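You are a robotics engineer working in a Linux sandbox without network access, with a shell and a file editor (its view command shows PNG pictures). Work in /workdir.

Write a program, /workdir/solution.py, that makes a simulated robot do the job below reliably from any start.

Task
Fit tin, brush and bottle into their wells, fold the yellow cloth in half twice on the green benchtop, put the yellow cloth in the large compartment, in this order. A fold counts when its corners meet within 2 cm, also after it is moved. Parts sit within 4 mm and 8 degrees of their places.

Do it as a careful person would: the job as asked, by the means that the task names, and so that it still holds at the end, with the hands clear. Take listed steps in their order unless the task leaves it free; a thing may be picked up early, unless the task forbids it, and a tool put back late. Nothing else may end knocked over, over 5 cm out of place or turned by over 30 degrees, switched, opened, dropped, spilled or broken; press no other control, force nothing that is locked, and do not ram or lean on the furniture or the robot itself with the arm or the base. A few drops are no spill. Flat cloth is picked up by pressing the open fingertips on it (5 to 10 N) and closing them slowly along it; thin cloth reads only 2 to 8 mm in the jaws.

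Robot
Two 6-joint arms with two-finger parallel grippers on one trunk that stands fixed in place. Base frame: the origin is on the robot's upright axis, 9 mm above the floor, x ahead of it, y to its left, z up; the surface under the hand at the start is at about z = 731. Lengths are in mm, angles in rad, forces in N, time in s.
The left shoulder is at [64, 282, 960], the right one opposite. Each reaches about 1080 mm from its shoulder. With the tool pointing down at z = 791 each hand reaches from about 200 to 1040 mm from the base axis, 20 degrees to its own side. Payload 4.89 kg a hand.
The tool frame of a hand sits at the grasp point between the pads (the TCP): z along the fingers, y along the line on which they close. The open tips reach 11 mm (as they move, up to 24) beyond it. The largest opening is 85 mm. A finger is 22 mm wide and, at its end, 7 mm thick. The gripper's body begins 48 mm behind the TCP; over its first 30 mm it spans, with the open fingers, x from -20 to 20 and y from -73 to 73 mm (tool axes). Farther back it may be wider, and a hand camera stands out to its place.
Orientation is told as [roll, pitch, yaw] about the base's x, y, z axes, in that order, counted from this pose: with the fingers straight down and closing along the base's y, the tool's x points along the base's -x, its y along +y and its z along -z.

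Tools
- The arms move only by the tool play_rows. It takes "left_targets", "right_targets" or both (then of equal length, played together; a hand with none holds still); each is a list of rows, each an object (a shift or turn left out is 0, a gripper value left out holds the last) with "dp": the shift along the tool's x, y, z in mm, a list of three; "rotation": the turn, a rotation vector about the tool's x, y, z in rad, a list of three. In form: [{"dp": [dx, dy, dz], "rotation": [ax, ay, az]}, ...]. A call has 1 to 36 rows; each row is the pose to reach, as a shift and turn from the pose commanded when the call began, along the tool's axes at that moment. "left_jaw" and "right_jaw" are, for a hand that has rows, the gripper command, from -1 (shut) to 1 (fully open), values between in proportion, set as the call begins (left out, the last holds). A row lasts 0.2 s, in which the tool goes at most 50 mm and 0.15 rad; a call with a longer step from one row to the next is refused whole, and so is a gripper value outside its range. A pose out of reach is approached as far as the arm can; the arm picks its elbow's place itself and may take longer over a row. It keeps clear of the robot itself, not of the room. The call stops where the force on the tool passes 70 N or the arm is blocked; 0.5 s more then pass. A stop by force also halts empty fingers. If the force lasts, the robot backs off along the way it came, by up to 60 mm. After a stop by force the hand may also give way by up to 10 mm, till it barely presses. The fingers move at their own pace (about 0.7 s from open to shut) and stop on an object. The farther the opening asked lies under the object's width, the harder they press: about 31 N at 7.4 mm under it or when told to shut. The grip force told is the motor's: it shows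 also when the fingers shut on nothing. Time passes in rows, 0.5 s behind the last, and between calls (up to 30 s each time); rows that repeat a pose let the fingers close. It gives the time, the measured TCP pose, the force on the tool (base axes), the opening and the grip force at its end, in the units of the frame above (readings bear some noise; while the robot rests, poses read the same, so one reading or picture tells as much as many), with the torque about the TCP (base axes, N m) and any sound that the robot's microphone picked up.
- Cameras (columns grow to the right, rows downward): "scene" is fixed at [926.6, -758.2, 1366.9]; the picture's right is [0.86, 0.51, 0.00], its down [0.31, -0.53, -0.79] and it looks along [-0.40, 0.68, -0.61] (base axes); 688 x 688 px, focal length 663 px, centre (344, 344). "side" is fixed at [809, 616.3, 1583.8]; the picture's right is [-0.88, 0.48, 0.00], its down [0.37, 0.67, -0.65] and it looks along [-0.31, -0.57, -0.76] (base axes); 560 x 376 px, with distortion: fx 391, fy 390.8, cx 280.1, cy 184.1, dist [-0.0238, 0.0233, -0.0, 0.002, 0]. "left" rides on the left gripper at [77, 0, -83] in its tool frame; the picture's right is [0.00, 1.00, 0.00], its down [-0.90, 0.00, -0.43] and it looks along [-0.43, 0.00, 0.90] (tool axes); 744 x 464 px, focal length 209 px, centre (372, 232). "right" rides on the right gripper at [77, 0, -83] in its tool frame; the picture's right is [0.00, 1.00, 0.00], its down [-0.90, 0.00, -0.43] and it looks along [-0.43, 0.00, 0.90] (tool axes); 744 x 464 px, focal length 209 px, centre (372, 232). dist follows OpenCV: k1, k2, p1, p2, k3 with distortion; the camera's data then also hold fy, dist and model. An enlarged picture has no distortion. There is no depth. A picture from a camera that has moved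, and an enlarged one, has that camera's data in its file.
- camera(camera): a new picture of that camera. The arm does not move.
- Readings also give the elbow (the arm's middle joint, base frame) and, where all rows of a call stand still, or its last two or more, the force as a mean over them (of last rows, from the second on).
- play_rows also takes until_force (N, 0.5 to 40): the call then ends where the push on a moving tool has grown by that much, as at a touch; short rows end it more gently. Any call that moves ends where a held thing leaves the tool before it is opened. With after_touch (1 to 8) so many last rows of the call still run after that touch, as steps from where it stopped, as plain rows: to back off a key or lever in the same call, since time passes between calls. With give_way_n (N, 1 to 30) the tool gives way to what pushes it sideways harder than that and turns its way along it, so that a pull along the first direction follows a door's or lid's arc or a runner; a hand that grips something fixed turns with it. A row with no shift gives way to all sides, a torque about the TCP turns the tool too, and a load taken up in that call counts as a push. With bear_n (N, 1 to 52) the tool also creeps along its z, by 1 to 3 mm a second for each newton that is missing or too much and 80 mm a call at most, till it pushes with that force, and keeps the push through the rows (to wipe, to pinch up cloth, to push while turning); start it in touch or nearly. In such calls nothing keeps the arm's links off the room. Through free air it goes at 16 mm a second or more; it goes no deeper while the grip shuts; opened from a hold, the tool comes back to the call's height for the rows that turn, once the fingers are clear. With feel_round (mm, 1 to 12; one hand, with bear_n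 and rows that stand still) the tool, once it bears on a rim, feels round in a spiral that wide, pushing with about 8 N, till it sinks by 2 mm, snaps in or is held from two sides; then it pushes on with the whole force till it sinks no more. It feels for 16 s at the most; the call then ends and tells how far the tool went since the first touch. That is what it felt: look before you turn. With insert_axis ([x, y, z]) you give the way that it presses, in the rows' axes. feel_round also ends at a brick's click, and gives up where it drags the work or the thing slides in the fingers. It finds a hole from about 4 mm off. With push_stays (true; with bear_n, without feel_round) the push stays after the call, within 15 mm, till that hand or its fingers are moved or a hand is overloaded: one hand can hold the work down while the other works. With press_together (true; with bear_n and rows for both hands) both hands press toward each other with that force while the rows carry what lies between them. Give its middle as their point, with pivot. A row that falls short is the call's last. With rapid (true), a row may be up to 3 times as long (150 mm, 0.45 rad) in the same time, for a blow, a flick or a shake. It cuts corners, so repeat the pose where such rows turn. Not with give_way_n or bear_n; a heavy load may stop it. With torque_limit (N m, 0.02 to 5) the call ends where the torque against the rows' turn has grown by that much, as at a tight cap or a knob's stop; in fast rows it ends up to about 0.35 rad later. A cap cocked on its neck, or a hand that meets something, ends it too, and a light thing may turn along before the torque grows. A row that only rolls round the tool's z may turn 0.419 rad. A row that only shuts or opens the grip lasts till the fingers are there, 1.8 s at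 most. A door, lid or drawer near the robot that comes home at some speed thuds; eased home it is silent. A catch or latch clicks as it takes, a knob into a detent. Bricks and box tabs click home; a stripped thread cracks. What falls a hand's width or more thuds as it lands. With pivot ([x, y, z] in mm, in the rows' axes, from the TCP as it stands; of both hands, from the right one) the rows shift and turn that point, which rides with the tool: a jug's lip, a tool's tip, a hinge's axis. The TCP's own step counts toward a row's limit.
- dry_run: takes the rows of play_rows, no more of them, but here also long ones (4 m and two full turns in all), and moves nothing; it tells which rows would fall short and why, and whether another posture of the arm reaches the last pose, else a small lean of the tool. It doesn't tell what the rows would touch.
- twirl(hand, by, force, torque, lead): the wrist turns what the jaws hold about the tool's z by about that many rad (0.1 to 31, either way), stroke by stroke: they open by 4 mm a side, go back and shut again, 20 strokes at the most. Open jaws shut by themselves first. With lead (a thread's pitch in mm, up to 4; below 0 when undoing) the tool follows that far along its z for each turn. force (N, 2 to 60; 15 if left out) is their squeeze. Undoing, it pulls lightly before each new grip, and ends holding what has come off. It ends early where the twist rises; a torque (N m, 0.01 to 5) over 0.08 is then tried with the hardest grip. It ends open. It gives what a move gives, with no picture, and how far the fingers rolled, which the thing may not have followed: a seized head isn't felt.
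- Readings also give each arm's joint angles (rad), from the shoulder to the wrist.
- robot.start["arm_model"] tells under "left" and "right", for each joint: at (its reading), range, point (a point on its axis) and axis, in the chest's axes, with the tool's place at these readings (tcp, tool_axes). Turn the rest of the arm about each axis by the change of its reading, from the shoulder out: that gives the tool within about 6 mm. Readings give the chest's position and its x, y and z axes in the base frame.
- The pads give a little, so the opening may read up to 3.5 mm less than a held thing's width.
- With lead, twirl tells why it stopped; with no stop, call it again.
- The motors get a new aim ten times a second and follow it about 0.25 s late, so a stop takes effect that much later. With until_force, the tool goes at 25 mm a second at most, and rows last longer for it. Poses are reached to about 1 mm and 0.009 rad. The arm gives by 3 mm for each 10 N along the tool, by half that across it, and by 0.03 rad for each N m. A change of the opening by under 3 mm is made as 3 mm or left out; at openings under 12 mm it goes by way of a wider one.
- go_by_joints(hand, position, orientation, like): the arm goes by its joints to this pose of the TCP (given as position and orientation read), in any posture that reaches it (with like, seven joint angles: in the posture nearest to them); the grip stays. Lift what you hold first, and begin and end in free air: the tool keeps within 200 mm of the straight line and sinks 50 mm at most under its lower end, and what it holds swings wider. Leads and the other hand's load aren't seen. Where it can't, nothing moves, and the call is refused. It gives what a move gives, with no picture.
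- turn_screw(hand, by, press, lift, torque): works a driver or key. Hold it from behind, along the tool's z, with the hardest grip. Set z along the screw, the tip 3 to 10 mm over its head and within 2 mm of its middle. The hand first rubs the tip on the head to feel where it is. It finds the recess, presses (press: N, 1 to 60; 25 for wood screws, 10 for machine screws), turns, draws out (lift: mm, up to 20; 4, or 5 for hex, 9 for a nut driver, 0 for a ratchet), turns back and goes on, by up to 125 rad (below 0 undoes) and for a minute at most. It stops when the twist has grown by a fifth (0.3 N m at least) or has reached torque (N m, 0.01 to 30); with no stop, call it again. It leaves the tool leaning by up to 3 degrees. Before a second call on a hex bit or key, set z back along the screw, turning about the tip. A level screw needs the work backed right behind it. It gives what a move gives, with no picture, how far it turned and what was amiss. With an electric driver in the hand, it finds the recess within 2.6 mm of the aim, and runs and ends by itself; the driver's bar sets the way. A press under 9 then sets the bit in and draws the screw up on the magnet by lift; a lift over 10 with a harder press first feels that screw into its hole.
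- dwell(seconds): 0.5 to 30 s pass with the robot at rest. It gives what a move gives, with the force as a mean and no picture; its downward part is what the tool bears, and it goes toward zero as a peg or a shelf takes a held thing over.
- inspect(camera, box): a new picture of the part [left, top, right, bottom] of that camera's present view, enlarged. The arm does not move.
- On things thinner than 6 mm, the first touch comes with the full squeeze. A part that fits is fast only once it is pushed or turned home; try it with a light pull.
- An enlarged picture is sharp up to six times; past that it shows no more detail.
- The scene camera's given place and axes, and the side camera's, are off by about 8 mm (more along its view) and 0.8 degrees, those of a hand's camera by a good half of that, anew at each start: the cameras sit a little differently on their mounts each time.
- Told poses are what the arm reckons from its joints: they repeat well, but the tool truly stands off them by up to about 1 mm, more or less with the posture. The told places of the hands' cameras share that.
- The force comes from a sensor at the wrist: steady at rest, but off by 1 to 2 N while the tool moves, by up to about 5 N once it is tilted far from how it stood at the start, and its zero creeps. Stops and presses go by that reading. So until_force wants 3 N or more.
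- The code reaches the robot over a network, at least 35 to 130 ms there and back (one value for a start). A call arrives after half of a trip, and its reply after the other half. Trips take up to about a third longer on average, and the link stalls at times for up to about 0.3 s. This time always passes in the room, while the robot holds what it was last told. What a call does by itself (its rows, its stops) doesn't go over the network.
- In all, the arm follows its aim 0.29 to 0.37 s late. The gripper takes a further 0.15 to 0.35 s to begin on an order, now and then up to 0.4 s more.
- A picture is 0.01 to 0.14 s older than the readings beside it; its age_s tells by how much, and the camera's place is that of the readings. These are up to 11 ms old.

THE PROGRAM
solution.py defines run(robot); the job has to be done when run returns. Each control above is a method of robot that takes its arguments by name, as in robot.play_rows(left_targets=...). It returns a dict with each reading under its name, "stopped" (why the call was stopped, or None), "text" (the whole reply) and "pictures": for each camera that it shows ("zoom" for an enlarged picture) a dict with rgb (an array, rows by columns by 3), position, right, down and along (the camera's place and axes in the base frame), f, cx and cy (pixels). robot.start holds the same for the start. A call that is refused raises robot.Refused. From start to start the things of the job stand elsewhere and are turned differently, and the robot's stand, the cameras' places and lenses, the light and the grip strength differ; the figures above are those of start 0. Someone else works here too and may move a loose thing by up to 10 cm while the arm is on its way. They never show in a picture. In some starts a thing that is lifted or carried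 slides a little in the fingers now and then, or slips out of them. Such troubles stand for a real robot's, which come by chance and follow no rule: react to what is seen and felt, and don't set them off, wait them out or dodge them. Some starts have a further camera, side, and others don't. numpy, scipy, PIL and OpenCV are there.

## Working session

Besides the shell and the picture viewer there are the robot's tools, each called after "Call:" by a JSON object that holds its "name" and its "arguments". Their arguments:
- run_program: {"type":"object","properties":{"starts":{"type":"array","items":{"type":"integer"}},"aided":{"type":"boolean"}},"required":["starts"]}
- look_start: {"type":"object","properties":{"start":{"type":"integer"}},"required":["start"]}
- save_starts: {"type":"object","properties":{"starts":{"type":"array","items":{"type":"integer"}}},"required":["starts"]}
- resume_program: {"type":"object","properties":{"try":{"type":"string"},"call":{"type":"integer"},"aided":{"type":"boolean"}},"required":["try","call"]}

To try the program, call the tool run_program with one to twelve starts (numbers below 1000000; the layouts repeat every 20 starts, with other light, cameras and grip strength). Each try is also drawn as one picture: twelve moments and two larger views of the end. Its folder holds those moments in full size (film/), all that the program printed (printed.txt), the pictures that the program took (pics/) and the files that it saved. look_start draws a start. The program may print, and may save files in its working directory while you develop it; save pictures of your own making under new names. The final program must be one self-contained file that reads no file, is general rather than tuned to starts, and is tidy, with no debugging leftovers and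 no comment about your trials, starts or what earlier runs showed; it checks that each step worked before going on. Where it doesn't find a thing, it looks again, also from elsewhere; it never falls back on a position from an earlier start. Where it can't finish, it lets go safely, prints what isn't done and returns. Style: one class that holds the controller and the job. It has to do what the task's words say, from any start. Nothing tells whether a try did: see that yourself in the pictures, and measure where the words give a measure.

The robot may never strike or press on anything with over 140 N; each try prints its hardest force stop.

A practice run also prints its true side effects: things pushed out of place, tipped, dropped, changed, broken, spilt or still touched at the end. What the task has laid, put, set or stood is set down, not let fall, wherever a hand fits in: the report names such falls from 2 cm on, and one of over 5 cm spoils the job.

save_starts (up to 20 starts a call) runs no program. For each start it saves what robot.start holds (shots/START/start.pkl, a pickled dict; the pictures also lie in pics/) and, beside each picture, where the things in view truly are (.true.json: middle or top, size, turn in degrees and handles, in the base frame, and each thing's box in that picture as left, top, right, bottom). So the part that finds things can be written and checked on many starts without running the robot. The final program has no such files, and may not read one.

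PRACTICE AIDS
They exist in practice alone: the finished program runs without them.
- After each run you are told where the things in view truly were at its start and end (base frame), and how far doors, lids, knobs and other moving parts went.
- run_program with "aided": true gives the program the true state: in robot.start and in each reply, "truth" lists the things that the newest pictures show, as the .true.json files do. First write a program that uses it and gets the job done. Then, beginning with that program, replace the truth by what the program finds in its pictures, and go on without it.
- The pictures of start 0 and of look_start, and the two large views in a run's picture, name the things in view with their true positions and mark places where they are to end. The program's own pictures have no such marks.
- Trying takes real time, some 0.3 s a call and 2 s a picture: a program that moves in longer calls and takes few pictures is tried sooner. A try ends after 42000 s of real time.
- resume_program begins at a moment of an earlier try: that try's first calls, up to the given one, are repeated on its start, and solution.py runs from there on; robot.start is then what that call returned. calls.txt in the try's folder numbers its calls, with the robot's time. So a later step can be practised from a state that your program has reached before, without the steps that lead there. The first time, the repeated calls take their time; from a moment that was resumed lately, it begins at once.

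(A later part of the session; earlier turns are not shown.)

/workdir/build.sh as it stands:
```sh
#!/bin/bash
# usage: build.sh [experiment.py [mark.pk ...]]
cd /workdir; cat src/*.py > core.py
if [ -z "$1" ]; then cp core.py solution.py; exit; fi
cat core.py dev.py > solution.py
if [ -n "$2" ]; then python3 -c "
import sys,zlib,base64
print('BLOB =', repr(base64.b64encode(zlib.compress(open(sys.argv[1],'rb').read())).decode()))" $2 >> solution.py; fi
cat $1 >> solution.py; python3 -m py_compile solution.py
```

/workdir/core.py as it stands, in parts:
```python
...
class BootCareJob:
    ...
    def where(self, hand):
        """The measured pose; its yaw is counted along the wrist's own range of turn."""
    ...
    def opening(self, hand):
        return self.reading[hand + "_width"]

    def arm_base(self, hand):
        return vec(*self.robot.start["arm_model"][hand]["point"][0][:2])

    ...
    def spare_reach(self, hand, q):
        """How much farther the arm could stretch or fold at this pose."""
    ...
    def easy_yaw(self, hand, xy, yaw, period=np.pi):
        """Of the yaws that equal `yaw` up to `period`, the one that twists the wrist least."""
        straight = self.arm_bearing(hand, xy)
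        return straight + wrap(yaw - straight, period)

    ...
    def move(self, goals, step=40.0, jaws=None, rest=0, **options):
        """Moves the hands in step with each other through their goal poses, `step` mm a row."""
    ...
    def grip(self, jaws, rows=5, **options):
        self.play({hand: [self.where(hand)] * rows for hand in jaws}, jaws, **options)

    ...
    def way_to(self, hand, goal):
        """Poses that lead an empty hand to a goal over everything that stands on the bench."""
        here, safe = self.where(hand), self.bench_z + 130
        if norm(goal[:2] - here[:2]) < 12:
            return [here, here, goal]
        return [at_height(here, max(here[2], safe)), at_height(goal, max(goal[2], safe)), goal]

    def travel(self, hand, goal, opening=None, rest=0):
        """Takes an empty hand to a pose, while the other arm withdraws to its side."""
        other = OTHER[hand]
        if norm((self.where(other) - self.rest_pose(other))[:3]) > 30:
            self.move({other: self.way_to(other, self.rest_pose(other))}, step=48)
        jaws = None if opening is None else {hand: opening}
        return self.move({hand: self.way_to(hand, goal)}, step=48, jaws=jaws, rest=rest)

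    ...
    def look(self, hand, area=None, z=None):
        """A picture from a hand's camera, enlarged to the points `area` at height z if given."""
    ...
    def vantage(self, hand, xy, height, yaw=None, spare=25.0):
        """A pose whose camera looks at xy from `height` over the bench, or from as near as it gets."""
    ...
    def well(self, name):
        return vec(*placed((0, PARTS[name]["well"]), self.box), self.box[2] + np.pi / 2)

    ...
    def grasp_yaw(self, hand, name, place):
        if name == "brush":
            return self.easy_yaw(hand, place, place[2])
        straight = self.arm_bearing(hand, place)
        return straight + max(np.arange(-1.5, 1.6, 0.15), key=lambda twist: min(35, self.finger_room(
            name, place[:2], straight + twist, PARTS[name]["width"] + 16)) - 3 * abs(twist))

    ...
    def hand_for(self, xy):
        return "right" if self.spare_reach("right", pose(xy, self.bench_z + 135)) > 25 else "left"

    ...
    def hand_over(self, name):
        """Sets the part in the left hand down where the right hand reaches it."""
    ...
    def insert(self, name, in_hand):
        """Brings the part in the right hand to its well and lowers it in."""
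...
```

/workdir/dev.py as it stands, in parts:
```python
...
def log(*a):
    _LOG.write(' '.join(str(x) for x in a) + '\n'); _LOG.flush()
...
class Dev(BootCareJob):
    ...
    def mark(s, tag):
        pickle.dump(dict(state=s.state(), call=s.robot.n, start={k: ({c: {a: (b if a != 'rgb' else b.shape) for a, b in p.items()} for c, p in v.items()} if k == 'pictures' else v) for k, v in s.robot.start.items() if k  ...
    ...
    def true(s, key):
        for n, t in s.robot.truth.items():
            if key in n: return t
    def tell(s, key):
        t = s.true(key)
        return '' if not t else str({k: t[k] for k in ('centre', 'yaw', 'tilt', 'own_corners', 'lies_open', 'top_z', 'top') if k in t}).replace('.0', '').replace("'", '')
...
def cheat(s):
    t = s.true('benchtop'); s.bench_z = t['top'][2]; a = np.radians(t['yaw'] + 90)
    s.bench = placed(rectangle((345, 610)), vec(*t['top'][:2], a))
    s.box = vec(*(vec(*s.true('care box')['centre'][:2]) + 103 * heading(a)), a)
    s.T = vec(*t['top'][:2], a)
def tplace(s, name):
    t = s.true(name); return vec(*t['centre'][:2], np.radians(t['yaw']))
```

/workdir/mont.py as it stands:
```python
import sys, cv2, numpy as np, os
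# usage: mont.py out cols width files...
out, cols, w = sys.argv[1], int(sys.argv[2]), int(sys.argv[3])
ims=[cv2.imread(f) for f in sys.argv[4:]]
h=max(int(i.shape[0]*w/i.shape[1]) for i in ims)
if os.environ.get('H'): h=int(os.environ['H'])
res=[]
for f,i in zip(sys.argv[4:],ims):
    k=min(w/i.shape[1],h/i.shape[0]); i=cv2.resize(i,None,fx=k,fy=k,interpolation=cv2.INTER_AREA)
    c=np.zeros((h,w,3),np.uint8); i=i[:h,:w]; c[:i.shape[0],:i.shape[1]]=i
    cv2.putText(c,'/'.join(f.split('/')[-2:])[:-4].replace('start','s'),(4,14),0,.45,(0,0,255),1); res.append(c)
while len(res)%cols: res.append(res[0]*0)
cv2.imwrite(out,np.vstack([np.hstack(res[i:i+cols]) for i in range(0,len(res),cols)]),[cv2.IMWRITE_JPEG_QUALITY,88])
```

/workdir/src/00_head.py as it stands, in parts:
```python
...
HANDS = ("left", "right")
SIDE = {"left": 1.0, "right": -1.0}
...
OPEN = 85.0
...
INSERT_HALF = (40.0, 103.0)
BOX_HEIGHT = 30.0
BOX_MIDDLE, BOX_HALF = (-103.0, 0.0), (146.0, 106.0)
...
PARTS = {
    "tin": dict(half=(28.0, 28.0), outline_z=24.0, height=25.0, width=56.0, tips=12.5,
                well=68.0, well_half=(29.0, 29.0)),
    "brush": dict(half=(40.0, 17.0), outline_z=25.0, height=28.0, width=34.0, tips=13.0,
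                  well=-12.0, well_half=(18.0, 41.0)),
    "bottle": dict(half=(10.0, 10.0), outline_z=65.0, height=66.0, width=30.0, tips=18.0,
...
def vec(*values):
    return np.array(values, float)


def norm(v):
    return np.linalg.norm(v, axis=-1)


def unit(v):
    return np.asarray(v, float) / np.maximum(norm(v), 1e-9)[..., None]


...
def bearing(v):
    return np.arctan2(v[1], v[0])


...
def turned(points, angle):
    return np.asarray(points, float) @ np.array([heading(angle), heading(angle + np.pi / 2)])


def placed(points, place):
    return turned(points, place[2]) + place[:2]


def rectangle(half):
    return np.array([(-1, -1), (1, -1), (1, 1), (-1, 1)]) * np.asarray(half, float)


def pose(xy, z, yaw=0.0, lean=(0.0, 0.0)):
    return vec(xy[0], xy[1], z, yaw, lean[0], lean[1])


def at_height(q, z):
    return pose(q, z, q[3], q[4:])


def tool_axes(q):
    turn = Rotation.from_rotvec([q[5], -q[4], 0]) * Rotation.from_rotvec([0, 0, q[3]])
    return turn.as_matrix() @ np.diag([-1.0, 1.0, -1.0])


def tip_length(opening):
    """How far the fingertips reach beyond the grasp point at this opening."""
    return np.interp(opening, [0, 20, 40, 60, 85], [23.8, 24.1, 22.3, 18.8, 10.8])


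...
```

```bash
cd /workdir && cat exp/base.py | sed -n '/def pinch/,/^    def [a-oq-z]/p' | head -30; cut -c1-220 runs/002_start0/printed.txt | head -50
```

```text
    def pinch(s, h, xy, yaw, gap=40, force=7, lean=(0, 0), tag=None):
        s.move(jaws={h: gap}, **{h: [P(xy, s.z + 110, yaw, lean), P(xy, s.z + 35, yaw, lean)]})
        if tag: s.snap(h, tag + '_pre')
        s.move(step=6, kw=dict(until_force=4), **{h: s.atz(h, s.z)})
        s.jaw(rows=3, kw=dict(bear_n=force), **{h: gap})
        s.jaw(rows=6, kw=dict(bear_n=force), **{h: 0})
        s.move(step=10, **{h: s.up(h, 20)})
        if tag: s.snap(h, tag + '_post')
        return s.state[h + '_width']
    def cam(s, h):
dict_keys(['stopped', 'text', 'time', 'left_position', 'left_orientation', 'left_ft_force', 'left_moment', 'left_width', 'left_gripper_force', 'left_joint angles', 'left_elbow', 'right_position', 'right_orientation', 'ri
time: 3.1
left_position: [793.8, 230.5, 1011.9]
left_orientation: [0.0, 0.0, 0.002]
left_ft_force: [0.1, -0.1, 0.1]
left_moment: [0.0, 0.02, 0.0]
left_width: 85.1
left_gripper_force: 0.1
left_joint angles: [0.075, 0.648, 0.0, 1.038, 1.688, 1.571, 0.075]
left_elbow: [315.0, 394.0, 1299.0]
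right_position: [499.8, -299.9, 1031.0]
right_orientation: [0.0, -0.002, 0.002]
right_ft_force: [0.2, 0.6, 0.0]
right_moment: [-0.08, 0.02, -0.01]
right_width: 85.1
right_gripper_force: 0.0
right_joint angles: [-0.031, -0.096, 0.0, 1.951, 1.857, 1.571, -0.033]
right_elbow: [18.9, -412.0, 1383.0]
left joints allow a turn about the tool's z of: [3.142, -2.967]
right joints allow a turn about the tool's z of: [2.967, -2.967]
chest position: [0.0, -0.0, 959.9]
chest axes: [[1.0, 0.0, 0.0], [0.0, 1.0, 0.0], [0.0, 0.0, 1.0]]
dict_keys(['stopped', 'text', 'time', 'left_position', 'left_orientation', 'left_ft_force', 'left_moment', 'left_width', 'left_gripper_force', 'left_joint angles', 'left_elbow', 'right_position', 'right_orientation', 'ri
0.6008152961730957
{'position': array([ 717.6,  230.8, 1094.8]), 'right': array([-0.,  1., -0.]), 'down': array([0.9, 0. , 0.4]), 'along': array([ 0.4, -0. , -0.9]), 'f': 404.4, 'cx': 372.0, 'cy': 371.2, 'age_s': 0.085, 'rgb': (464, 744, 3
{'stopped': None, 'text': 'left hand would fall short: row 1, 2 (row 1: joint 3 at its end (1 is at the shoulder); short by 611.0 mm and 0.0 rad; no clear posture reaches the last pose from here)', 'left hand would fall 
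over t=6.3 | l [868.5 159.5 781.5] w=50.4 F=[0.1 0.3 0.7] | r [ 499.8 -299.9 1031. ] w=85.1 F=[ 0.4 -0.3 -0.1]
     cloth {'top_z': 799.0, 'own_corners': [[713.0, 371.0, 736.0], [737.0, 219.0, 731.0], [889.0, 146.0, 731.0], [675.0, 188.0, 731.0]], 'lies_open': 0.28}
stopped: stopped in row 8 (left hand): the force on the tool changed by as much as was asked; the commanded pose now lies on the row's line, as far along as the tool got
touch t=8.6 | l [868.4 159.7 752.9] w=50.4 F=[-0.1  0.   1.8] | r [ 499.7 -299.9 1031. ] w=85.1 F=[ 0.7  0.  -0.3]
     cloth {'top_z': 799.0, 'own_corners': [[713.0, 371.0, 736.0], [737.0, 219.0, 731.0], [889.0, 146.0, 731.0], [675.0, 188.0, 731.0]], 'lies_open': 0.28}
time: 8.6
left_position: [868.4, 159.7, 752.9]
left_orientation: [-0.007, 0.0, -0.592]
left_ft_force: [-0.1, 0.0, 1.8]
left_moment: [0.0, 0.03, 0.0]
left_width: 50.4
left_gripper_force: 0.8
left_joint angles: [0.152, 1.103, 0.0, 0.876, 1.979, 1.564, -0.442]
left_elbow: [433.7, 355.9, 1151.0]
right_position: [499.7, -299.9, 1031.0]
right_orientation: [0.0, -0.002, 0.0]
right_ft_force: [0.7, 0.0, -0.3]
right_moment: [0.0, 0.09, 0.0]
right_width: 85.1
right_gripper_force: 0.1
right_joint angles: [-0.031, -0.096, 0.0, 1.953, 1.857, 1.571, -0.033]
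right_elbow: [18.9, -412.0, 1383.0]
left joints allow a turn about the tool's z of: [2.618, -3.491]
chest position: [0.0, -0.0, 959.9]
```

```bash
cd /workdir && sed -i 's/^BOX_HEIGHT = 30.0/BOX_HEIGHT = 28.0/' src/00_head.py && cat > exp/cl.py <<'E'
def quick_parts(s):
    for name in PARTS:
        part = PARTS[name]
        for _ in range(5):
            p = tplace(s, name); w = s.well(name); t = s.true(name)
            if norm((p - w)[:2]) < 4 or t['tilt'] > 10 or t['foot_top_z'][0] > s.bench_z + 2: break
            for n in PARTS:
                if n not in s.seated: s.places[n] = tplace(s, n)
            h = s.hand_for(p)
            g = pose(p, s.bench_z + part['tips'] + tip_length(part['width']), s.grasp_yaw(h, name, p))
            s.travel(h, at_height(g, g[2] + 65), part['width'] + 16)
            if norm((tplace(s, name) - p)[:2]) > 3: continue
            s.move({h: g}, step=15); s.grip({h: 0})
            if h == 'left': s.hand_over(name)
            else: s.insert(name, vec(0, 0, 0))
        s.seated.append(name); log(name, s.tell(name), s.well(name))
def vu(s, v, u): return placed((v, u), s.T)
def tovu(s, p): return turned(np.asarray(p)[..., :2] - s.T[:2], -s.T[2])
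def own(s): return np.array(s.true('cloth')['own_corners'])
def say(s, tag):
    c = own(s); t = s.true('cloth')
    log(f"[{s.robot.n} {s.reading['time']:.0f}s] {tag}:", ' '.join('(%d %d %d)' % (*tovu(s, p), p[2] - s.bench_z) for p in c), 'open', t.get('lies_open'), 'top', t['top_z'] - s.bench_z,
        '|', ' '.join('%s(%d %d %d) w%.1f F%s' % (h[0], *tovu(s, tip(s, h)), tip(s, h)[2] - s.bench_z, s.opening(h), np.round(s.reading[h + '_ft_force']).astype(int)) for h in HANDS))
def tip(s, h):
    q = s.where(h); return q[:3] + 23.8 * tool_axes(q)[:, 2]
def tips(s, xy, height, yaw, lean=(0, 0)):
    q = pose(xy, s.bench_z + height, yaw, lean); q[:3] -= 23.8 * tool_axes(q)[:, 2]; return q
def reaching(s, h, xy, height, yaw, lean=(0, 0)):
    for k in np.arange(0, 0.9, 0.03):
        q = tips(s, xy, height, yaw, lean + k * unit(xy - s.arm_base(h)))
        if s.spare_reach(h, q) > 15: break
    return q
def up(q, d): return at_height(q, q[2] + d)
def pinch(s, grips, gap=40, force=7, steps=(0,), drop=100):
    s.move({h: s.way_to(h, up(q, drop)) for h, q in grips.items()}, jaws={h: gap for h in grips})
    for h, q in grips.items():
        s.move({h: up(q, 12)}, step=15 if drop < 60 else 5, **({} if drop < 60 else dict(until_force=4)))
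    s.grip({h: gap for h in grips}, rows=6, bear_n=force)
    for w in steps: s.grip({h: w for h in grips}, rows=6 if len(steps) == 1 else 3, bear_n=force)
def snap(s, tag, cam='scene', half=330, at=None):
    if cam not in s.robot.start['pictures']: cam = 'scene'
    p = s.robot.start['pictures'][cam]
    c = vec(*s.true('cloth')['centre']) if at is None else at; d = c - p['position']; z = d @ p['along']
    x, y, r = p['cx'] + p['f'] * (d @ p['right']) / z, p['cy'] + p['f'] * (d @ p['down']) / z, p['f'] * half / z
    H, W = p['rgb'].shape[:2]
    box = [int(np.clip(x - r, 0, W - 40)), int(np.clip(y - r * .8, 0, H - 40)), int(np.clip(x + r, 40, W)), int(np.clip(y + r * .8, 40, H))]
    cv2.imwrite(f'{tag}.png', s.robot.inspect(camera=cam, box=box)['pictures']['zoom']['rgb'][:, :, ::-1])
def overhead(s, xy, h='left', height=420, half=260):
    s.travel(h, s.vantage(h, xy, height, s.easy_yaw(h, xy, s.T[2])), OPEN, rest=1)
    return s.look(h, placed(rectangle((half * .8, half)), vec(*xy, s.T[2])), s.bench_z)
E
cat > exp/c1.py <<'E'
@guarded
def run(s):
    cheat(s); a = s.T[2]
    quick_parts(s); s.mark('parts')
    overhead(s, vec(*s.true('cloth')['centre'][:2])); say(s, 'heap')
    c = own(s)[:, :2]; mid = vec(*s.true('cloth')['centre'][:2])
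    grips = {}
    for h, k in (('right', 2), ('left', 3)):
        d = unit(mid - c[k]); g = c[k] + 14 * d
        grips[h] = reaching(s, h, g, 0, s.easy_yaw(h, g, bearing(d) + np.pi / 2))
    pinch(s, grips); say(s, 'pinched'); snap(s, 'a_pinch')
    s.move({h: up(s.where(h), 150) for h in HANDS}, step=25); say(s, 'lifted')
    def both(v, half, height, u0=30): return {h: reaching(s, h, vu(s, v, u0 + SIDE[h] * half), height, s.easy_yaw(h, vu(s, v, u0), a + np.pi / 2, 2 * np.pi) - (np.pi if h == 'left' else 0)) for h in HANDS}
    s.move(both(0, 110, 360), step=25, rest=3); say(s, 'hang'); snap(s, 'b_hang')
    for half in (125, 135, 140, 145, 150):
        ok = s.move(both(0, half, 360), step=3, until_force=4); say(s, f'stretch {half} {ok}')
        if not ok: break
    half -= 5
    snap(s, 'c_taut')
    path = [both(0, half, 310), both(-60, half, 230), both(-260, half, 30), both(-290, half, 6)]
    s.move({h: [p[h] for p in path] for h in HANDS}, step=25); say(s, 'laid'); snap(s, 'd_laid')
    s.grip({h: 40 for h in HANDS}); s.move({h: up(s.where(h), 60) for h in HANDS}, step=15)
    overhead(s, vu(s, -150, 30)); say(s, 'flat'); s.mark('flat')
E
cat exp/cl.py exp/c1.py > exp/_.py; ./build.sh exp/_.py
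```

```text
(no output)
```

Call:
{"name": "run_program", "arguments": {"starts": [8,12,19,15], "aided": true}}

```text
start 8: the program ran to its end; ended at 190 s after 76 calls; force stops 0; side effects: none; picture: runs/007_start8/film.png
truly, at the start (base frame, mm): red balm tin middle [549.0, 269.0, 748.0], turned 10.0 degrees; boot brush middle [524.0, 158.0, 750.0], turned -5.0 degrees; small oil bottle middle [576.0, -37.0, 769.0], turned -52.0 degrees; yellow cloth middle [734.0, 53.0, 755.0], its own corners [[790.0, 193.0, 737.0], [728.0, 49.0, 737.0], [802.0, -89.0, 737.0], [638.0, 93.0, 737.0]], 32% lying open; green benchtop top [739.0, -168.0, 736.0], turned -102.0 degrees; large compartment top [479.0, -455.0, 740.0], turned -102.0 degrees; black care box middle [518.0, -463.0, 751.0], turned -102.0 degrees
truly, at the end (base frame, mm): red balm tin middle [633.0, -418.0, 766.0], turned -35.0 degrees; boot brush middle [616.0, -492.0, 768.0], turned -102.0 degrees; small oil bottle middle [601.0, -563.0, 787.0], turned -88.0 degrees; yellow cloth middle [675.0, -325.0, 753.0], its own corners [[633.0, -211.0, 737.0], [659.0, -301.0, 737.0], [775.0, -380.0, 737.0], [602.0, -281.0, 737.0]], 24% lying open; green benchtop top [739.0, -168.0, 736.0], turned -102.0 degrees; large compartment top [479.0, -455.0, 740.0], turned -102.0 degrees; black care box middle [518.0, -463.0, 751.0], turned -102.0 degrees

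start 12: the program ran to its end; ended at 207 s after 68 calls; force stops 0; side effects: none; picture: runs/007_start12/film.png
truly, at the start (base frame, mm): red balm tin middle [554.0, 332.0, 755.0], turned -122.0 degrees; boot brush middle [435.0, 129.0, 756.0], turned 151.0 degrees; small oil bottle middle [511.0, 62.0, 775.0], turned -63.0 degrees; yellow cloth middle [684.0, 113.0, 760.0], its own corners [[716.0, 224.0, 743.0], [668.0, 117.0, 743.0], [726.0, -37.0, 743.0], [637.0, 152.0, 743.0]], 28% lying open; green benchtop top [696.0, -180.0, 742.0], turned -96.0 degrees; large compartment top [467.0, -492.0, 746.0], turned -96.0 degrees; black care box middle [506.0, -496.0, 757.0], turned -96.0 degrees
truly, at the end (base frame, mm): red balm tin middle [609.0, -414.0, 755.0], turned -157.0 degrees; boot brush middle [606.0, -516.0, 782.0], turned 78.0 degrees; small oil bottle middle [556.0, -580.0, 785.0], turned -104.0 degrees; yellow cloth middle [540.0, -312.0, 758.0], its own corners [[445.0, -240.0, 743.0], [628.0, -272.0, 787.0], [691.0, -388.0, 743.0], [558.0, -273.0, 750.0]], 30% lying open; green benchtop top [696.0, -180.0, 742.0], turned -96.0 degrees; large compartment top [453.0, -536.0, 746.0], turned -104.0 degrees; black care box middle [492.0, -545.0, 757.0], turned -104.0 degrees

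start 19: the program ran to its end; ended at 163 s after 67 calls; force stops 0; side effects: none; picture: runs/007_start19/film.png
truly, at the start (base frame, mm): red balm tin middle [386.0, 344.0, 747.0], turned -136.0 degrees; boot brush middle [438.0, 3.0, 748.0], turned -159.0 degrees; small oil bottle middle [555.0, 133.0, 767.0], turned 29.0 degrees; yellow cloth middle [600.0, 255.0, 754.0], its own corners [[574.0, 378.0, 737.0], [599.0, 251.0, 735.0], [705.0, 143.0, 735.0], [518.0, 275.0, 744.0]], 29% lying open; green benchtop top [714.0, 61.0, 734.0], turned -82.0 degrees; large compartment top [570.0, -299.0, 738.0], turned -82.0 degrees; black care box middle [610.0, -293.0, 749.0], turned -82.0 degrees
truly, at the end (base frame, mm): red balm tin middle [767.0, -328.0, 765.0], turned -163.0 degrees; boot brush middle [797.0, -401.0, 766.0], turned 113.0 degrees; small oil bottle middle [698.0, -379.0, 753.0], turned -66.0 degrees; yellow cloth middle [668.0, 211.0, 746.0], its own corners [[737.0, 378.0, 735.0], [652.0, 225.0, 735.0], [747.0, 103.0, 735.0], [621.0, 128.0, 751.0]], 35% lying open; green benchtop top [714.0, 61.0, 734.0], turned -82.0 degrees; large compartment top [662.0, -449.0, 738.0], turned -66.0 degrees

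start 15: the program ran to its end; ended at 163 s after 69 calls; force stops 0; side effects: none; picture: runs/007_start15/film.png
truly, at the start (base frame, mm): red balm tin middle [543.0, 222.0, 746.0], turned -6.0 degrees; boot brush middle [505.0, -102.0, 747.0], turned -145.0 degrees; small oil bottle middle [557.0, 51.0, 766.0], turned -3.0 degrees; yellow cloth middle [754.0, 64.0, 753.0], its own corners [[787.0, 199.0, 734.0], [737.0, 73.0, 734.0], [793.0, -71.0, 734.0], [673.0, 101.0, 736.0]], 29% lying open; green benchtop top [727.0, -185.0, 733.0], turned -99.0 degrees; large compartment top [480.0, -483.0, 737.0], turned -99.0 degrees; black care box middle [519.0, -490.0, 748.0], turned -99.0 degrees
truly, at the end (base frame, mm): red balm tin middle [633.0, -437.0, 764.0], turned -53.0 degrees; boot brush middle [620.0, -512.0, 765.0], turned 82.0 degrees; small oil bottle middle [607.0, -585.0, 784.0], turned -44.0 degrees; yellow cloth middle [778.0, -11.0, 747.0], its own corners [[782.0, 142.0, 738.0], [730.0, 71.0, 735.0], [815.0, -110.0, 734.0], [692.0, -65.0, 736.0]], 30% lying open; green benchtop top [727.0, -185.0, 733.0], turned -99.0 degrees; large compartment top [479.0, -480.0, 737.0], turned -100.0 degrees; black care box middle [519.0, -487.0, 748.0], turned -100.0 degrees
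```

```bash
cd /workdir && for s in 8 12 19 15; do echo == $s; cut -c1-250 runs/007_start$s/log.txt; done; python3 mont.py view/m.jpg 4 480 runs/007_start8/[a-d]_*.png runs/007_start12/[a-d]_*.png runs/007_start15/[a-d]_*.png
```

```text
== 8
tin {centre: [633, -418, 766], yaw: -35, tilt: 0} [ 632.89 -417.9     1.36]
brush {centre: [616, -495, 768], yaw: -102, tilt: 0} [ 616.25 -496.15    1.36]
bottle {centre: [601, -563, 787], yaw: -88, tilt: 0} [ 601.91 -563.64    1.36]
MARK parts call 51
[54 139s] heap: (-63 -70 1) (-36 -156 1) (73 -208 1) (-97 -138 1) open 0.22 top 59.0 | l(-27 41 331) w85.2 F[-1 -1  1] r(-214 -600 256) w40.3 F[0 0 0]
[59 158s] pinched: (-94 -64 1) (-50 -147 0) (75 -197 0) (-111 -139 1) open 0.23 top 55.0 | l(-83 -145 3) w0.0 F[ 0 -2  7] r(60 -204 0) w0.0 F[-1  1  7]
   STOP 61 stopped in row 3 (left hand): the held thing left the tool; the commanded pose is now the measured one
[61 160s] lifted: (-94 -64 1) (-50 -146 1) (79 -199 1) (-110 -139 1) open 0.24 top 54.0 | l(-84 -145 61) w0.0 F[-1  0  0] r(60 -204 61) w0.0 F[-1 -1  0]
[62 165s] hang: (-94 -64 1) (-50 -146 1) (79 -199 1) (-110 -139 1) open 0.24 top 54.0 | l(0 140 359) w0.0 F[-1 -1  0] r(0 -79 360) w0.0 F[0 0 0]
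[64 167s] stretch 125 True: (-94 -64 1) (-50 -146 1) (79 -199 1) (-110 -139 1) open 0.24 top 54.0 | l(0 155 360) w0.0 F[-1 -1  0] r(0 -94 360) w0.0 F[0 0 0]
[65 168s] stretch 135 True: (-94 -64 1) (-50 -146 1) (79 -199 1) (-110 -139 1) open 0.24 top 54.0 | l(0 165 360) w0.0 F[-1 -1  1] r(0 -105 359) w0.0 F[0 0 0]
[66 169s] stretch 140 True: (-94 -64 1) (-50 -146 1) (79 -199 1) (-110 -139 1) open 0.24 top 54.0 | l(0 169 360) w0.0 F[-1 -1  0] r(0 -110 360) w0.0 F[ 0 -1  0]
[67 170s] stretch 145 True: (-94 -64 1) (-50 -146 1) (79 -199 1) (-110 -139 1) open 0.24 top 54.0 | l(0 175 359) w0.0 F[-1 -1  0] r(0 -114 360) w0.0 F[0 0 0]
[68 172s] stretch 150 True: (-94 -64 1) (-50 -146 1) (79 -199 1) (-110 -139 1) open 0.24 top 54.0 | l(0 179 360) w0.0 F[ 0 -1  0] r(0 -119 360) w0.0 F[0 0 0]
[70 177s] laid: (-94 -64 1) (-50 -146 1) (79 -199 1) (-110 -139 1) open 0.24 top 54.0 | l(-289 176 4) w0.0 F[0 0 0] r(-289 -114 5) w0.0 F[ 0 -1  0]
[76 190s] flat: (-94 -64 1) (-50 -146 1) (79 -199 1) (-110 -139 1) open 0.24 top 54.0 | l(-78 46 313) w85.2 F[-1  0  0] r(-213 -600 255) w40.1 F[0 0 0]
MARK flat call 76
END 189.7 real 238.4431858062744 cpu 1.266947
== 12
tin {centre: [608, -430, 762], yaw: -160, tilt: 17} [ 615.54 -439.14    1.47]
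brush {centre: [608, -516, 782], yaw: 82, tilt: 12} [ 607.18 -518.7     1.47]
bottle {centre: [556, -579, 785], yaw: -104, tilt: 90} [ 599.97 -587.32    1.47]
MARK parts call 43
[46 151s] heap: (106 -328 7) (137 -200 1) (65 -329 1) (-38 -264 12) open 0.24 top 48.0 | l(18 71 334) w85.1 F[0 0 1] r(-233 -557 257) w40.5 F[ 0  0 -1]
[51 174s] pinched: (93 -327 16) (141 -201 1) (66 -321 1) (-29 -269 5) open 0.23 top 42.0 | l(-7 -284 12) w0.0 F[ 0 -1  5] r(59 -317 3) w7.1 F[2 0 6]
   STOP 53 stopped in row 3 (left hand): the held thing left the tool; the commanded pose is now the measured one
[53 175s] lifted: (86 -309 31) (142 -201 1) (70 -331 1) (-29 -269 5) open 0.22 top 76.0 | l(-8 -284 73) w0.0 F[ 0 -2  1] r(59 -317 63) w2.3 F[ 0  0 -1]
[54 181s] hang: (3 -52 327) (51 -71 111) (51 -168 17) (-4 -55 155) open 0.15 top 373.0 | l(0 139 359) w0.0 F[0 0 0] r(0 -80 360) w2.1 F[ 0  0 -1]
[56 183s] stretch 125 True: (3 -68 327) (50 -86 110) (42 -179 15) (-2 -67 156) open 0.15 top 373.0 | l(0 155 360) w0.0 F[0 0 0] r(0 -95 359) w2.1 F[ 1  1 -2]
[57 184s] stretch 135 True: (3 -77 328) (50 -94 111) (44 -187 15) (-4 -75 156) open 0.15 top 373.0 | l(0 165 359) w0.0 F[0 0 1] r(0 -104 360) w2.1 F[ 0  0 -1]
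[58 185s] stretch 140 True: (3 -83 326) (46 -96 109) (51 -189 14) (-9 -83 154) open 0.15 top 372.0 | l(0 170 360) w0.0 F[0 0 0] r(0 -110 359) w2.1 F[ 0  0 -1]
[59 187s] stretch 145 True: (3 -87 328) (49 -104 111) (45 -198 16) (-4 -87 156) open 0.15 top 373.0 | l(0 174 360) w0.0 F[0 0 0] r(0 -114 360) w2.1 F[ 0  1 -1]
[60 188s] stretch 150 True: (2 -92 327) (47 -107 110) (46 -200 14) (-6 -92 155) open 0.15 top 372.0 | l(0 180 359) w0.0 F[0 0 0] r(0 -119 359) w2.1 F[ 0  0 -1]
[62 193s] laid: (-264 -84 1) (-58 -99 46) (16 -207 1) (-128 -108 7) open 0.3 top 50.0 | l(-290 177 6) w0.0 F[0 0 0] r(-288 -116 5) w2.3 F[0 0 0]
[68 206s] flat: (-243 -85 1) (-58 -98 45) (16 -207 1) (-127 -106 8) open 0.3 top 49.0 | l(-73 30 313) w85.1 F[-1  0  0] r(-235 -557 254) w40.5 F[0 1 0]
MARK flat call 68
END 206.5 real 444.9712564945221 cpu 1.30699505
== 19
tin {centre: [703, -211, 765], yaw: 179, tilt: 0} [ 702.53 -211.33    1.71]
   STOP 17 stopped in row 10 (right hand): the held thing left the tool; the commanded pose is now the measured one
brush {centre: [714, -290, 766], yaw: 98, tilt: 0} [ 713.67 -290.55    1.71]
bottle {centre: [698, -379, 753], yaw: -66, tilt: 90} [ 723.27 -358.88    1.71]
MARK parts call 42
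[45 116s] heap: (66 310 1) (-38 171 1) (38 36 1) (-82 79 17) open 0.35 top 53.0 | l(52 155 312) w85.3 F[0 0 0] r(-413 -721 255) w40.0 F[0 0 1]
   TEXT 46 ['right hand out of reach, approached as far as the arm can: row 24 (row 24: the arm would meet the other arm; short by 6.0 mm and 0.017 rad)']
   TEXT 47 ['right hand out of reach, approached as far as the arm can: row 15 (row 15: the arm would meet the other arm; short by 5.0 mm and 0.0 rad)']
   TEXT 48 ['left hand out of reach, approached as far as the arm can: row 1 (row 1: the arm would meet the other arm; short by 5.0 mm and 0.0 rad)']
[50 132s] pinched: (66 310 1) (-38 171 1) (38 36 1) (-82 79 17) open 0.35 top 53.0 | l(-72 90 80) w0.0 F[-1 -1  1] r(31 49 5) w0.0 F[0 0 0]
[52 134s] lifted: (66 310 1) (-38 171 1) (38 36 1) (-82 79 17) open 0.35 top 53.0 | l(-73 91 230) w0.0 F[0 0 0] r(30 49 155) w0.0 F[0 1 0]
[53 138s] hang: (66 310 1) (-38 171 1) (38 36 1) (-82 79 17) open 0.35 top 53.0 | l(0 139 359) w0.0 F[-1  0  0] r(0 -79 359) w0.0 F[0 1 0]
[55 140s] stretch 125 True: (66 310 1) (-38 171 1) (38 36 1) (-82 79 17) open 0.35 top 53.0 | l(0 155 360) w0.0 F[ 0 -1  0] r(0 -95 360) w0.0 F[0 1 0]
[56 141s] stretch 135 True: (66 310 1) (-38 171 1) (38 36 1) (-82 79 17) open 0.35 top 53.0 | l(0 164 360) w0.0 F[1 0 0] r(0 -105 360) w0.0 F[0 1 0]
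[57 142s] stretch 140 True: (66 310 1) (-38 171 1) (38 36 1) (-82 79 17) open 0.35 top 53.0 | l(0 170 360) w0.0 F[ 0 -2  0] r(0 -109 360) w0.0 F[0 1 0]
[58 144s] stretch 145 True: (66 310 1) (-38 171 1) (38 36 1) (-82 79 17) open 0.35 top 53.0 | l(0 174 360) w0.0 F[ 0 -1  0] r(0 -114 360) w0.0 F[0 1 0]
[59 145s] stretch 150 True: (66 310 1) (-38 171 1) (38 36 1) (-82 79 17) open 0.35 top 53.0 | l(0 180 359) w0.0 F[ 1 -1  0] r(0 -119 360) w0.0 F[0 1 0]
[61 150s] laid: (66 310 1) (-38 171 1) (38 36 1) (-82 79 17) open 0.35 top 53.0 | l(-288 177 4) w0.0 F[1 0 0] r(-290 -116 6) w0.0 F[0 0 0]
[67 163s] flat: (66 310 1) (-38 171 1) (38 36 1) (-82 79 17) open 0.35 top 53.0 | l(-73 30 314) w85.3 F[0 0 0] r(-414 -720 257) w40.0 F[0 0 0]
MARK flat call 67
END 163.2 real 159.51021933555603 cpu 1.036170388
== 15
   STOP 5 stopped in row 5 (right hand): the held thing left the tool; the commanded pose is now the measured one
tin {centre: [633, -437, 764], yaw: -53, tilt: 0} [ 631.37 -438.95    1.41]
brush {centre: [619, -518, 765], yaw: 81, tilt: 0} [ 618.85 -517.97    1.41]
   STOP 42 stopped in row 5 (right hand): it sank and bears again, or is held from two sides; the commanded pose is now the measured one
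bottle {centre: [607, -585, 784], yaw: -44, tilt: 0} [ 608.06 -586.12    1.41]
MARK parts call 44
[47 121s] heap: (3 331 5) (-37 253 2) (75 87 1) (-53 113 3) open 0.3 top 43.0 | l(48 255 324) w85.2 F[0 0 0] r(-236 -569 255) w40.4 F[0 0 0]
   TEXT 48 ['left hand out of reach, approached as far as the arm can: row 20 (row 20: the arm would meet the other arm; short by 7.0 mm and 0.017 rad)', 'right hand out of reach, approached as far as the arm can: row 20 (row 20: the arm would meet t
   TEXT 49 ['right hand out of reach, approached as far as the arm can: row 2 (row 2: the arm would meet the other arm; short by 7.0 mm and 0.0 rad)']
   TEXT 50 ['left hand out of reach, approached as far as the arm can: row 1 (row 1: the arm would meet the other arm; short by 5.0 mm and 0.0 rad)']
[52 134s] pinched: (3 331 5) (-37 253 2) (75 87 1) (-53 113 3) open 0.3 top 43.0 | l(-39 125 76) w0.0 F[0 0 0] r(55 78 72) w0.0 F[1 0 1]
[54 135s] lifted: (3 331 5) (-37 253 2) (75 87 1) (-53 113 3) open 0.3 top 43.0 | l(-38 125 225) w0.0 F[0 0 0] r(55 77 222) w0.0 F[1 0 0]
[55 138s] hang: (3 331 5) (-37 253 2) (75 87 1) (-53 113 3) open 0.3 top 43.0 | l(0 141 360) w0.0 F[0 1 0] r(0 -81 360) w0.0 F[1 1 0]
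[57 140s] stretch 125 True: (3 331 5) (-37 253 2) (75 87 1) (-53 113 3) open 0.3 top 43.0 | l(0 154 360) w0.0 F[0 0 0] r(0 -94 360) w0.0 F[0 1 1]
[58 142s] stretch 135 True: (3 331 5) (-37 253 2) (75 87 1) (-53 113 3) open 0.3 top 43.0 | l(0 164 359) w0.0 F[0 0 0] r(0 -105 359) w0.0 F[0 1 0]
[59 143s] stretch 140 True: (3 331 5) (-37 253 2) (75 87 1) (-53 113 3) open 0.3 top 43.0 | l(0 169 360) w0.0 F[0 0 1] r(0 -110 359) w0.0 F[0 0 0]
[60 144s] stretch 145 True: (3 331 5) (-37 253 2) (75 87 1) (-53 113 3) open 0.3 top 43.0 | l(0 175 359) w0.0 F[0 0 0] r(-1 -114 360) w0.0 F[1 0 0]
[61 145s] stretch 150 True: (3 331 5) (-37 253 2) (75 87 1) (-53 113 3) open 0.3 top 43.0 | l(0 179 360) w0.0 F[0 0 0] r(0 -120 359) w0.0 F[1 1 0]
[63 150s] laid: (3 331 5) (-37 253 2) (75 87 1) (-53 113 3) open 0.3 top 43.0 | l(-291 175 6) w0.0 F[0 0 0] r(-290 -114 6) w0.0 F[0 0 0]
[69 163s] flat: (3 331 5) (-37 253 2) (75 87 1) (-53 113 3) open 0.3 top 43.0 | l(-76 50 314) w85.2 F[0 0 0] r(-234 -567 257) w40.0 F[0 0 0]
MARK flat call 69
END 162.6 real 159.12407517433167 cpu 1.08825974
```

View /workdir/view/m.jpg

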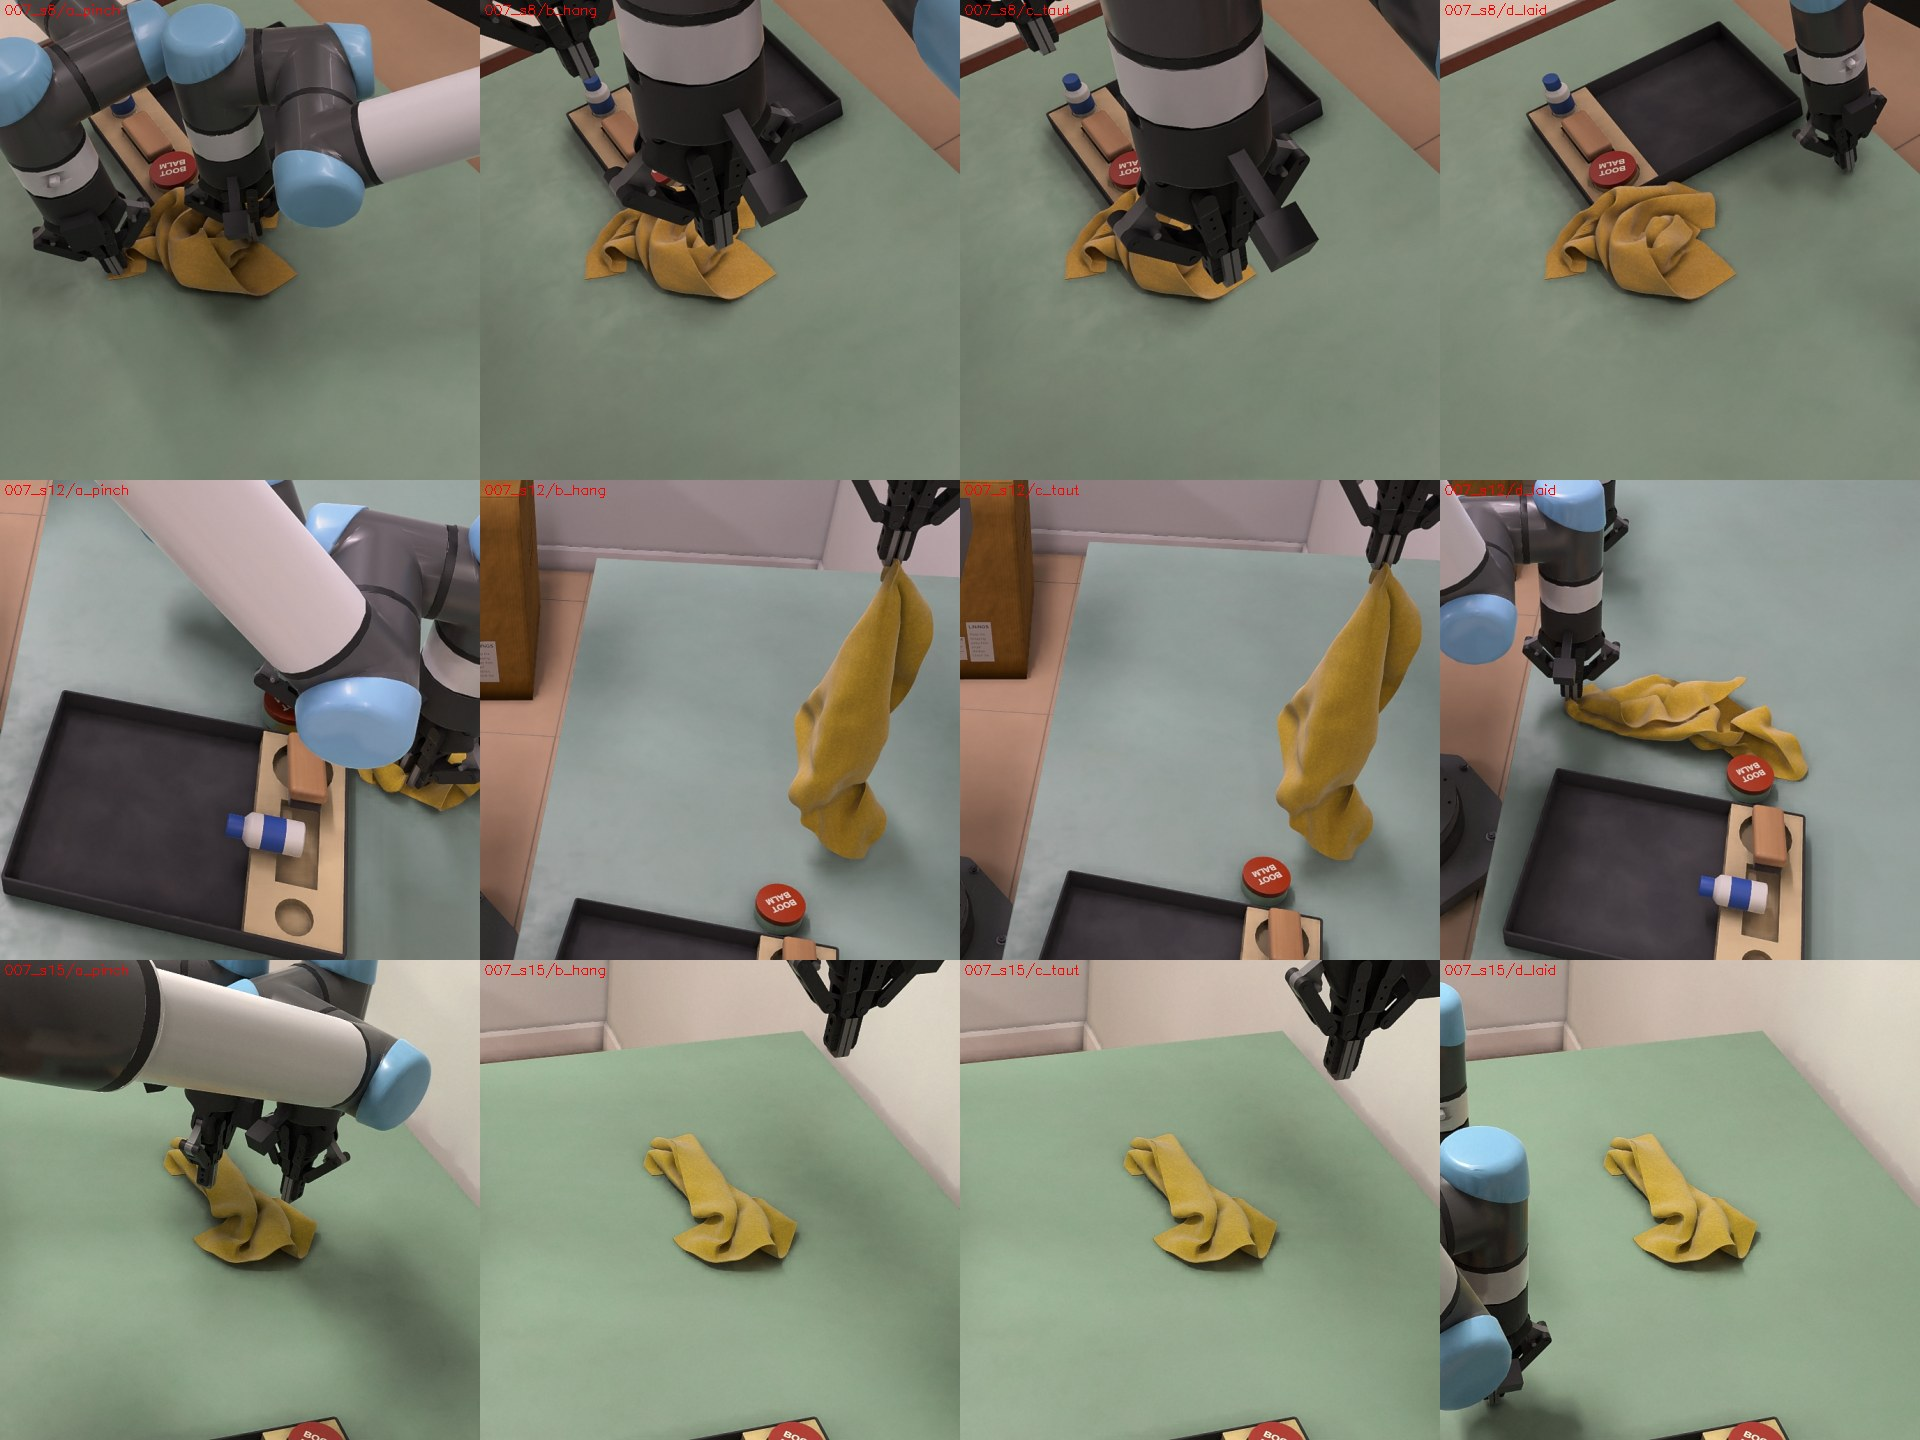

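```bash
cd /workdir && cut -c1-200 runs/007_start19/calls.txt | head -45; ls runs/007_start19/film
```

```text
1 3.0 s play_rows
2 7.3 s play_rows
3 9.1 s play_rows
4 11.4 s play_rows
5 19.4 s play_rows
6 20.8 s play_rows
7 22.0 s play_rows
8 23.1 s play_rows
9 24.3 s play_rows
10 25.4 s play_rows
11 28.0 s play_rows
12 30.1 s play_rows
13 31.5 s play_rows
14 34.2 s play_rows
15 36.0 s play_rows
16 38.4 s play_rows
17 40.9 s play_rows
18 43.3 s play_rows
19 44.7 s play_rows
20 46.4 s play_rows
21 48.2 s play_rows
22 50.4 s play_rows
23 55.0 s play_rows
24 56.3 s play_rows
25 57.5 s play_rows
26 58.6 s play_rows
27 59.8 s play_rows
28 62.5 s play_rows
29 64.6 s play_rows
30 66.0 s play_rows
31 70.7 s play_rows
32 72.4 s play_rows
33 74.8 s play_rows
34 81.8 s play_rows
35 83.2 s play_rows
36 84.3 s play_rows
37 85.5 s play_rows
38 86.7 s play_rows
39 87.9 s play_rows
40 105.3 s play_rows
41 107.8 s play_rows
42 109.2 s play_rows
43 112.6 s play_rows
44 116.5 s play_rows
45 116.6 s inspect
00_0s.png
01_19s.png
02_31s.png
03_38s.png
04_50s.png
05_62s.png
06_82s.png
07_105s.png
08_123s.png
09_130s.png
10_150s.png
11_163s.png
```

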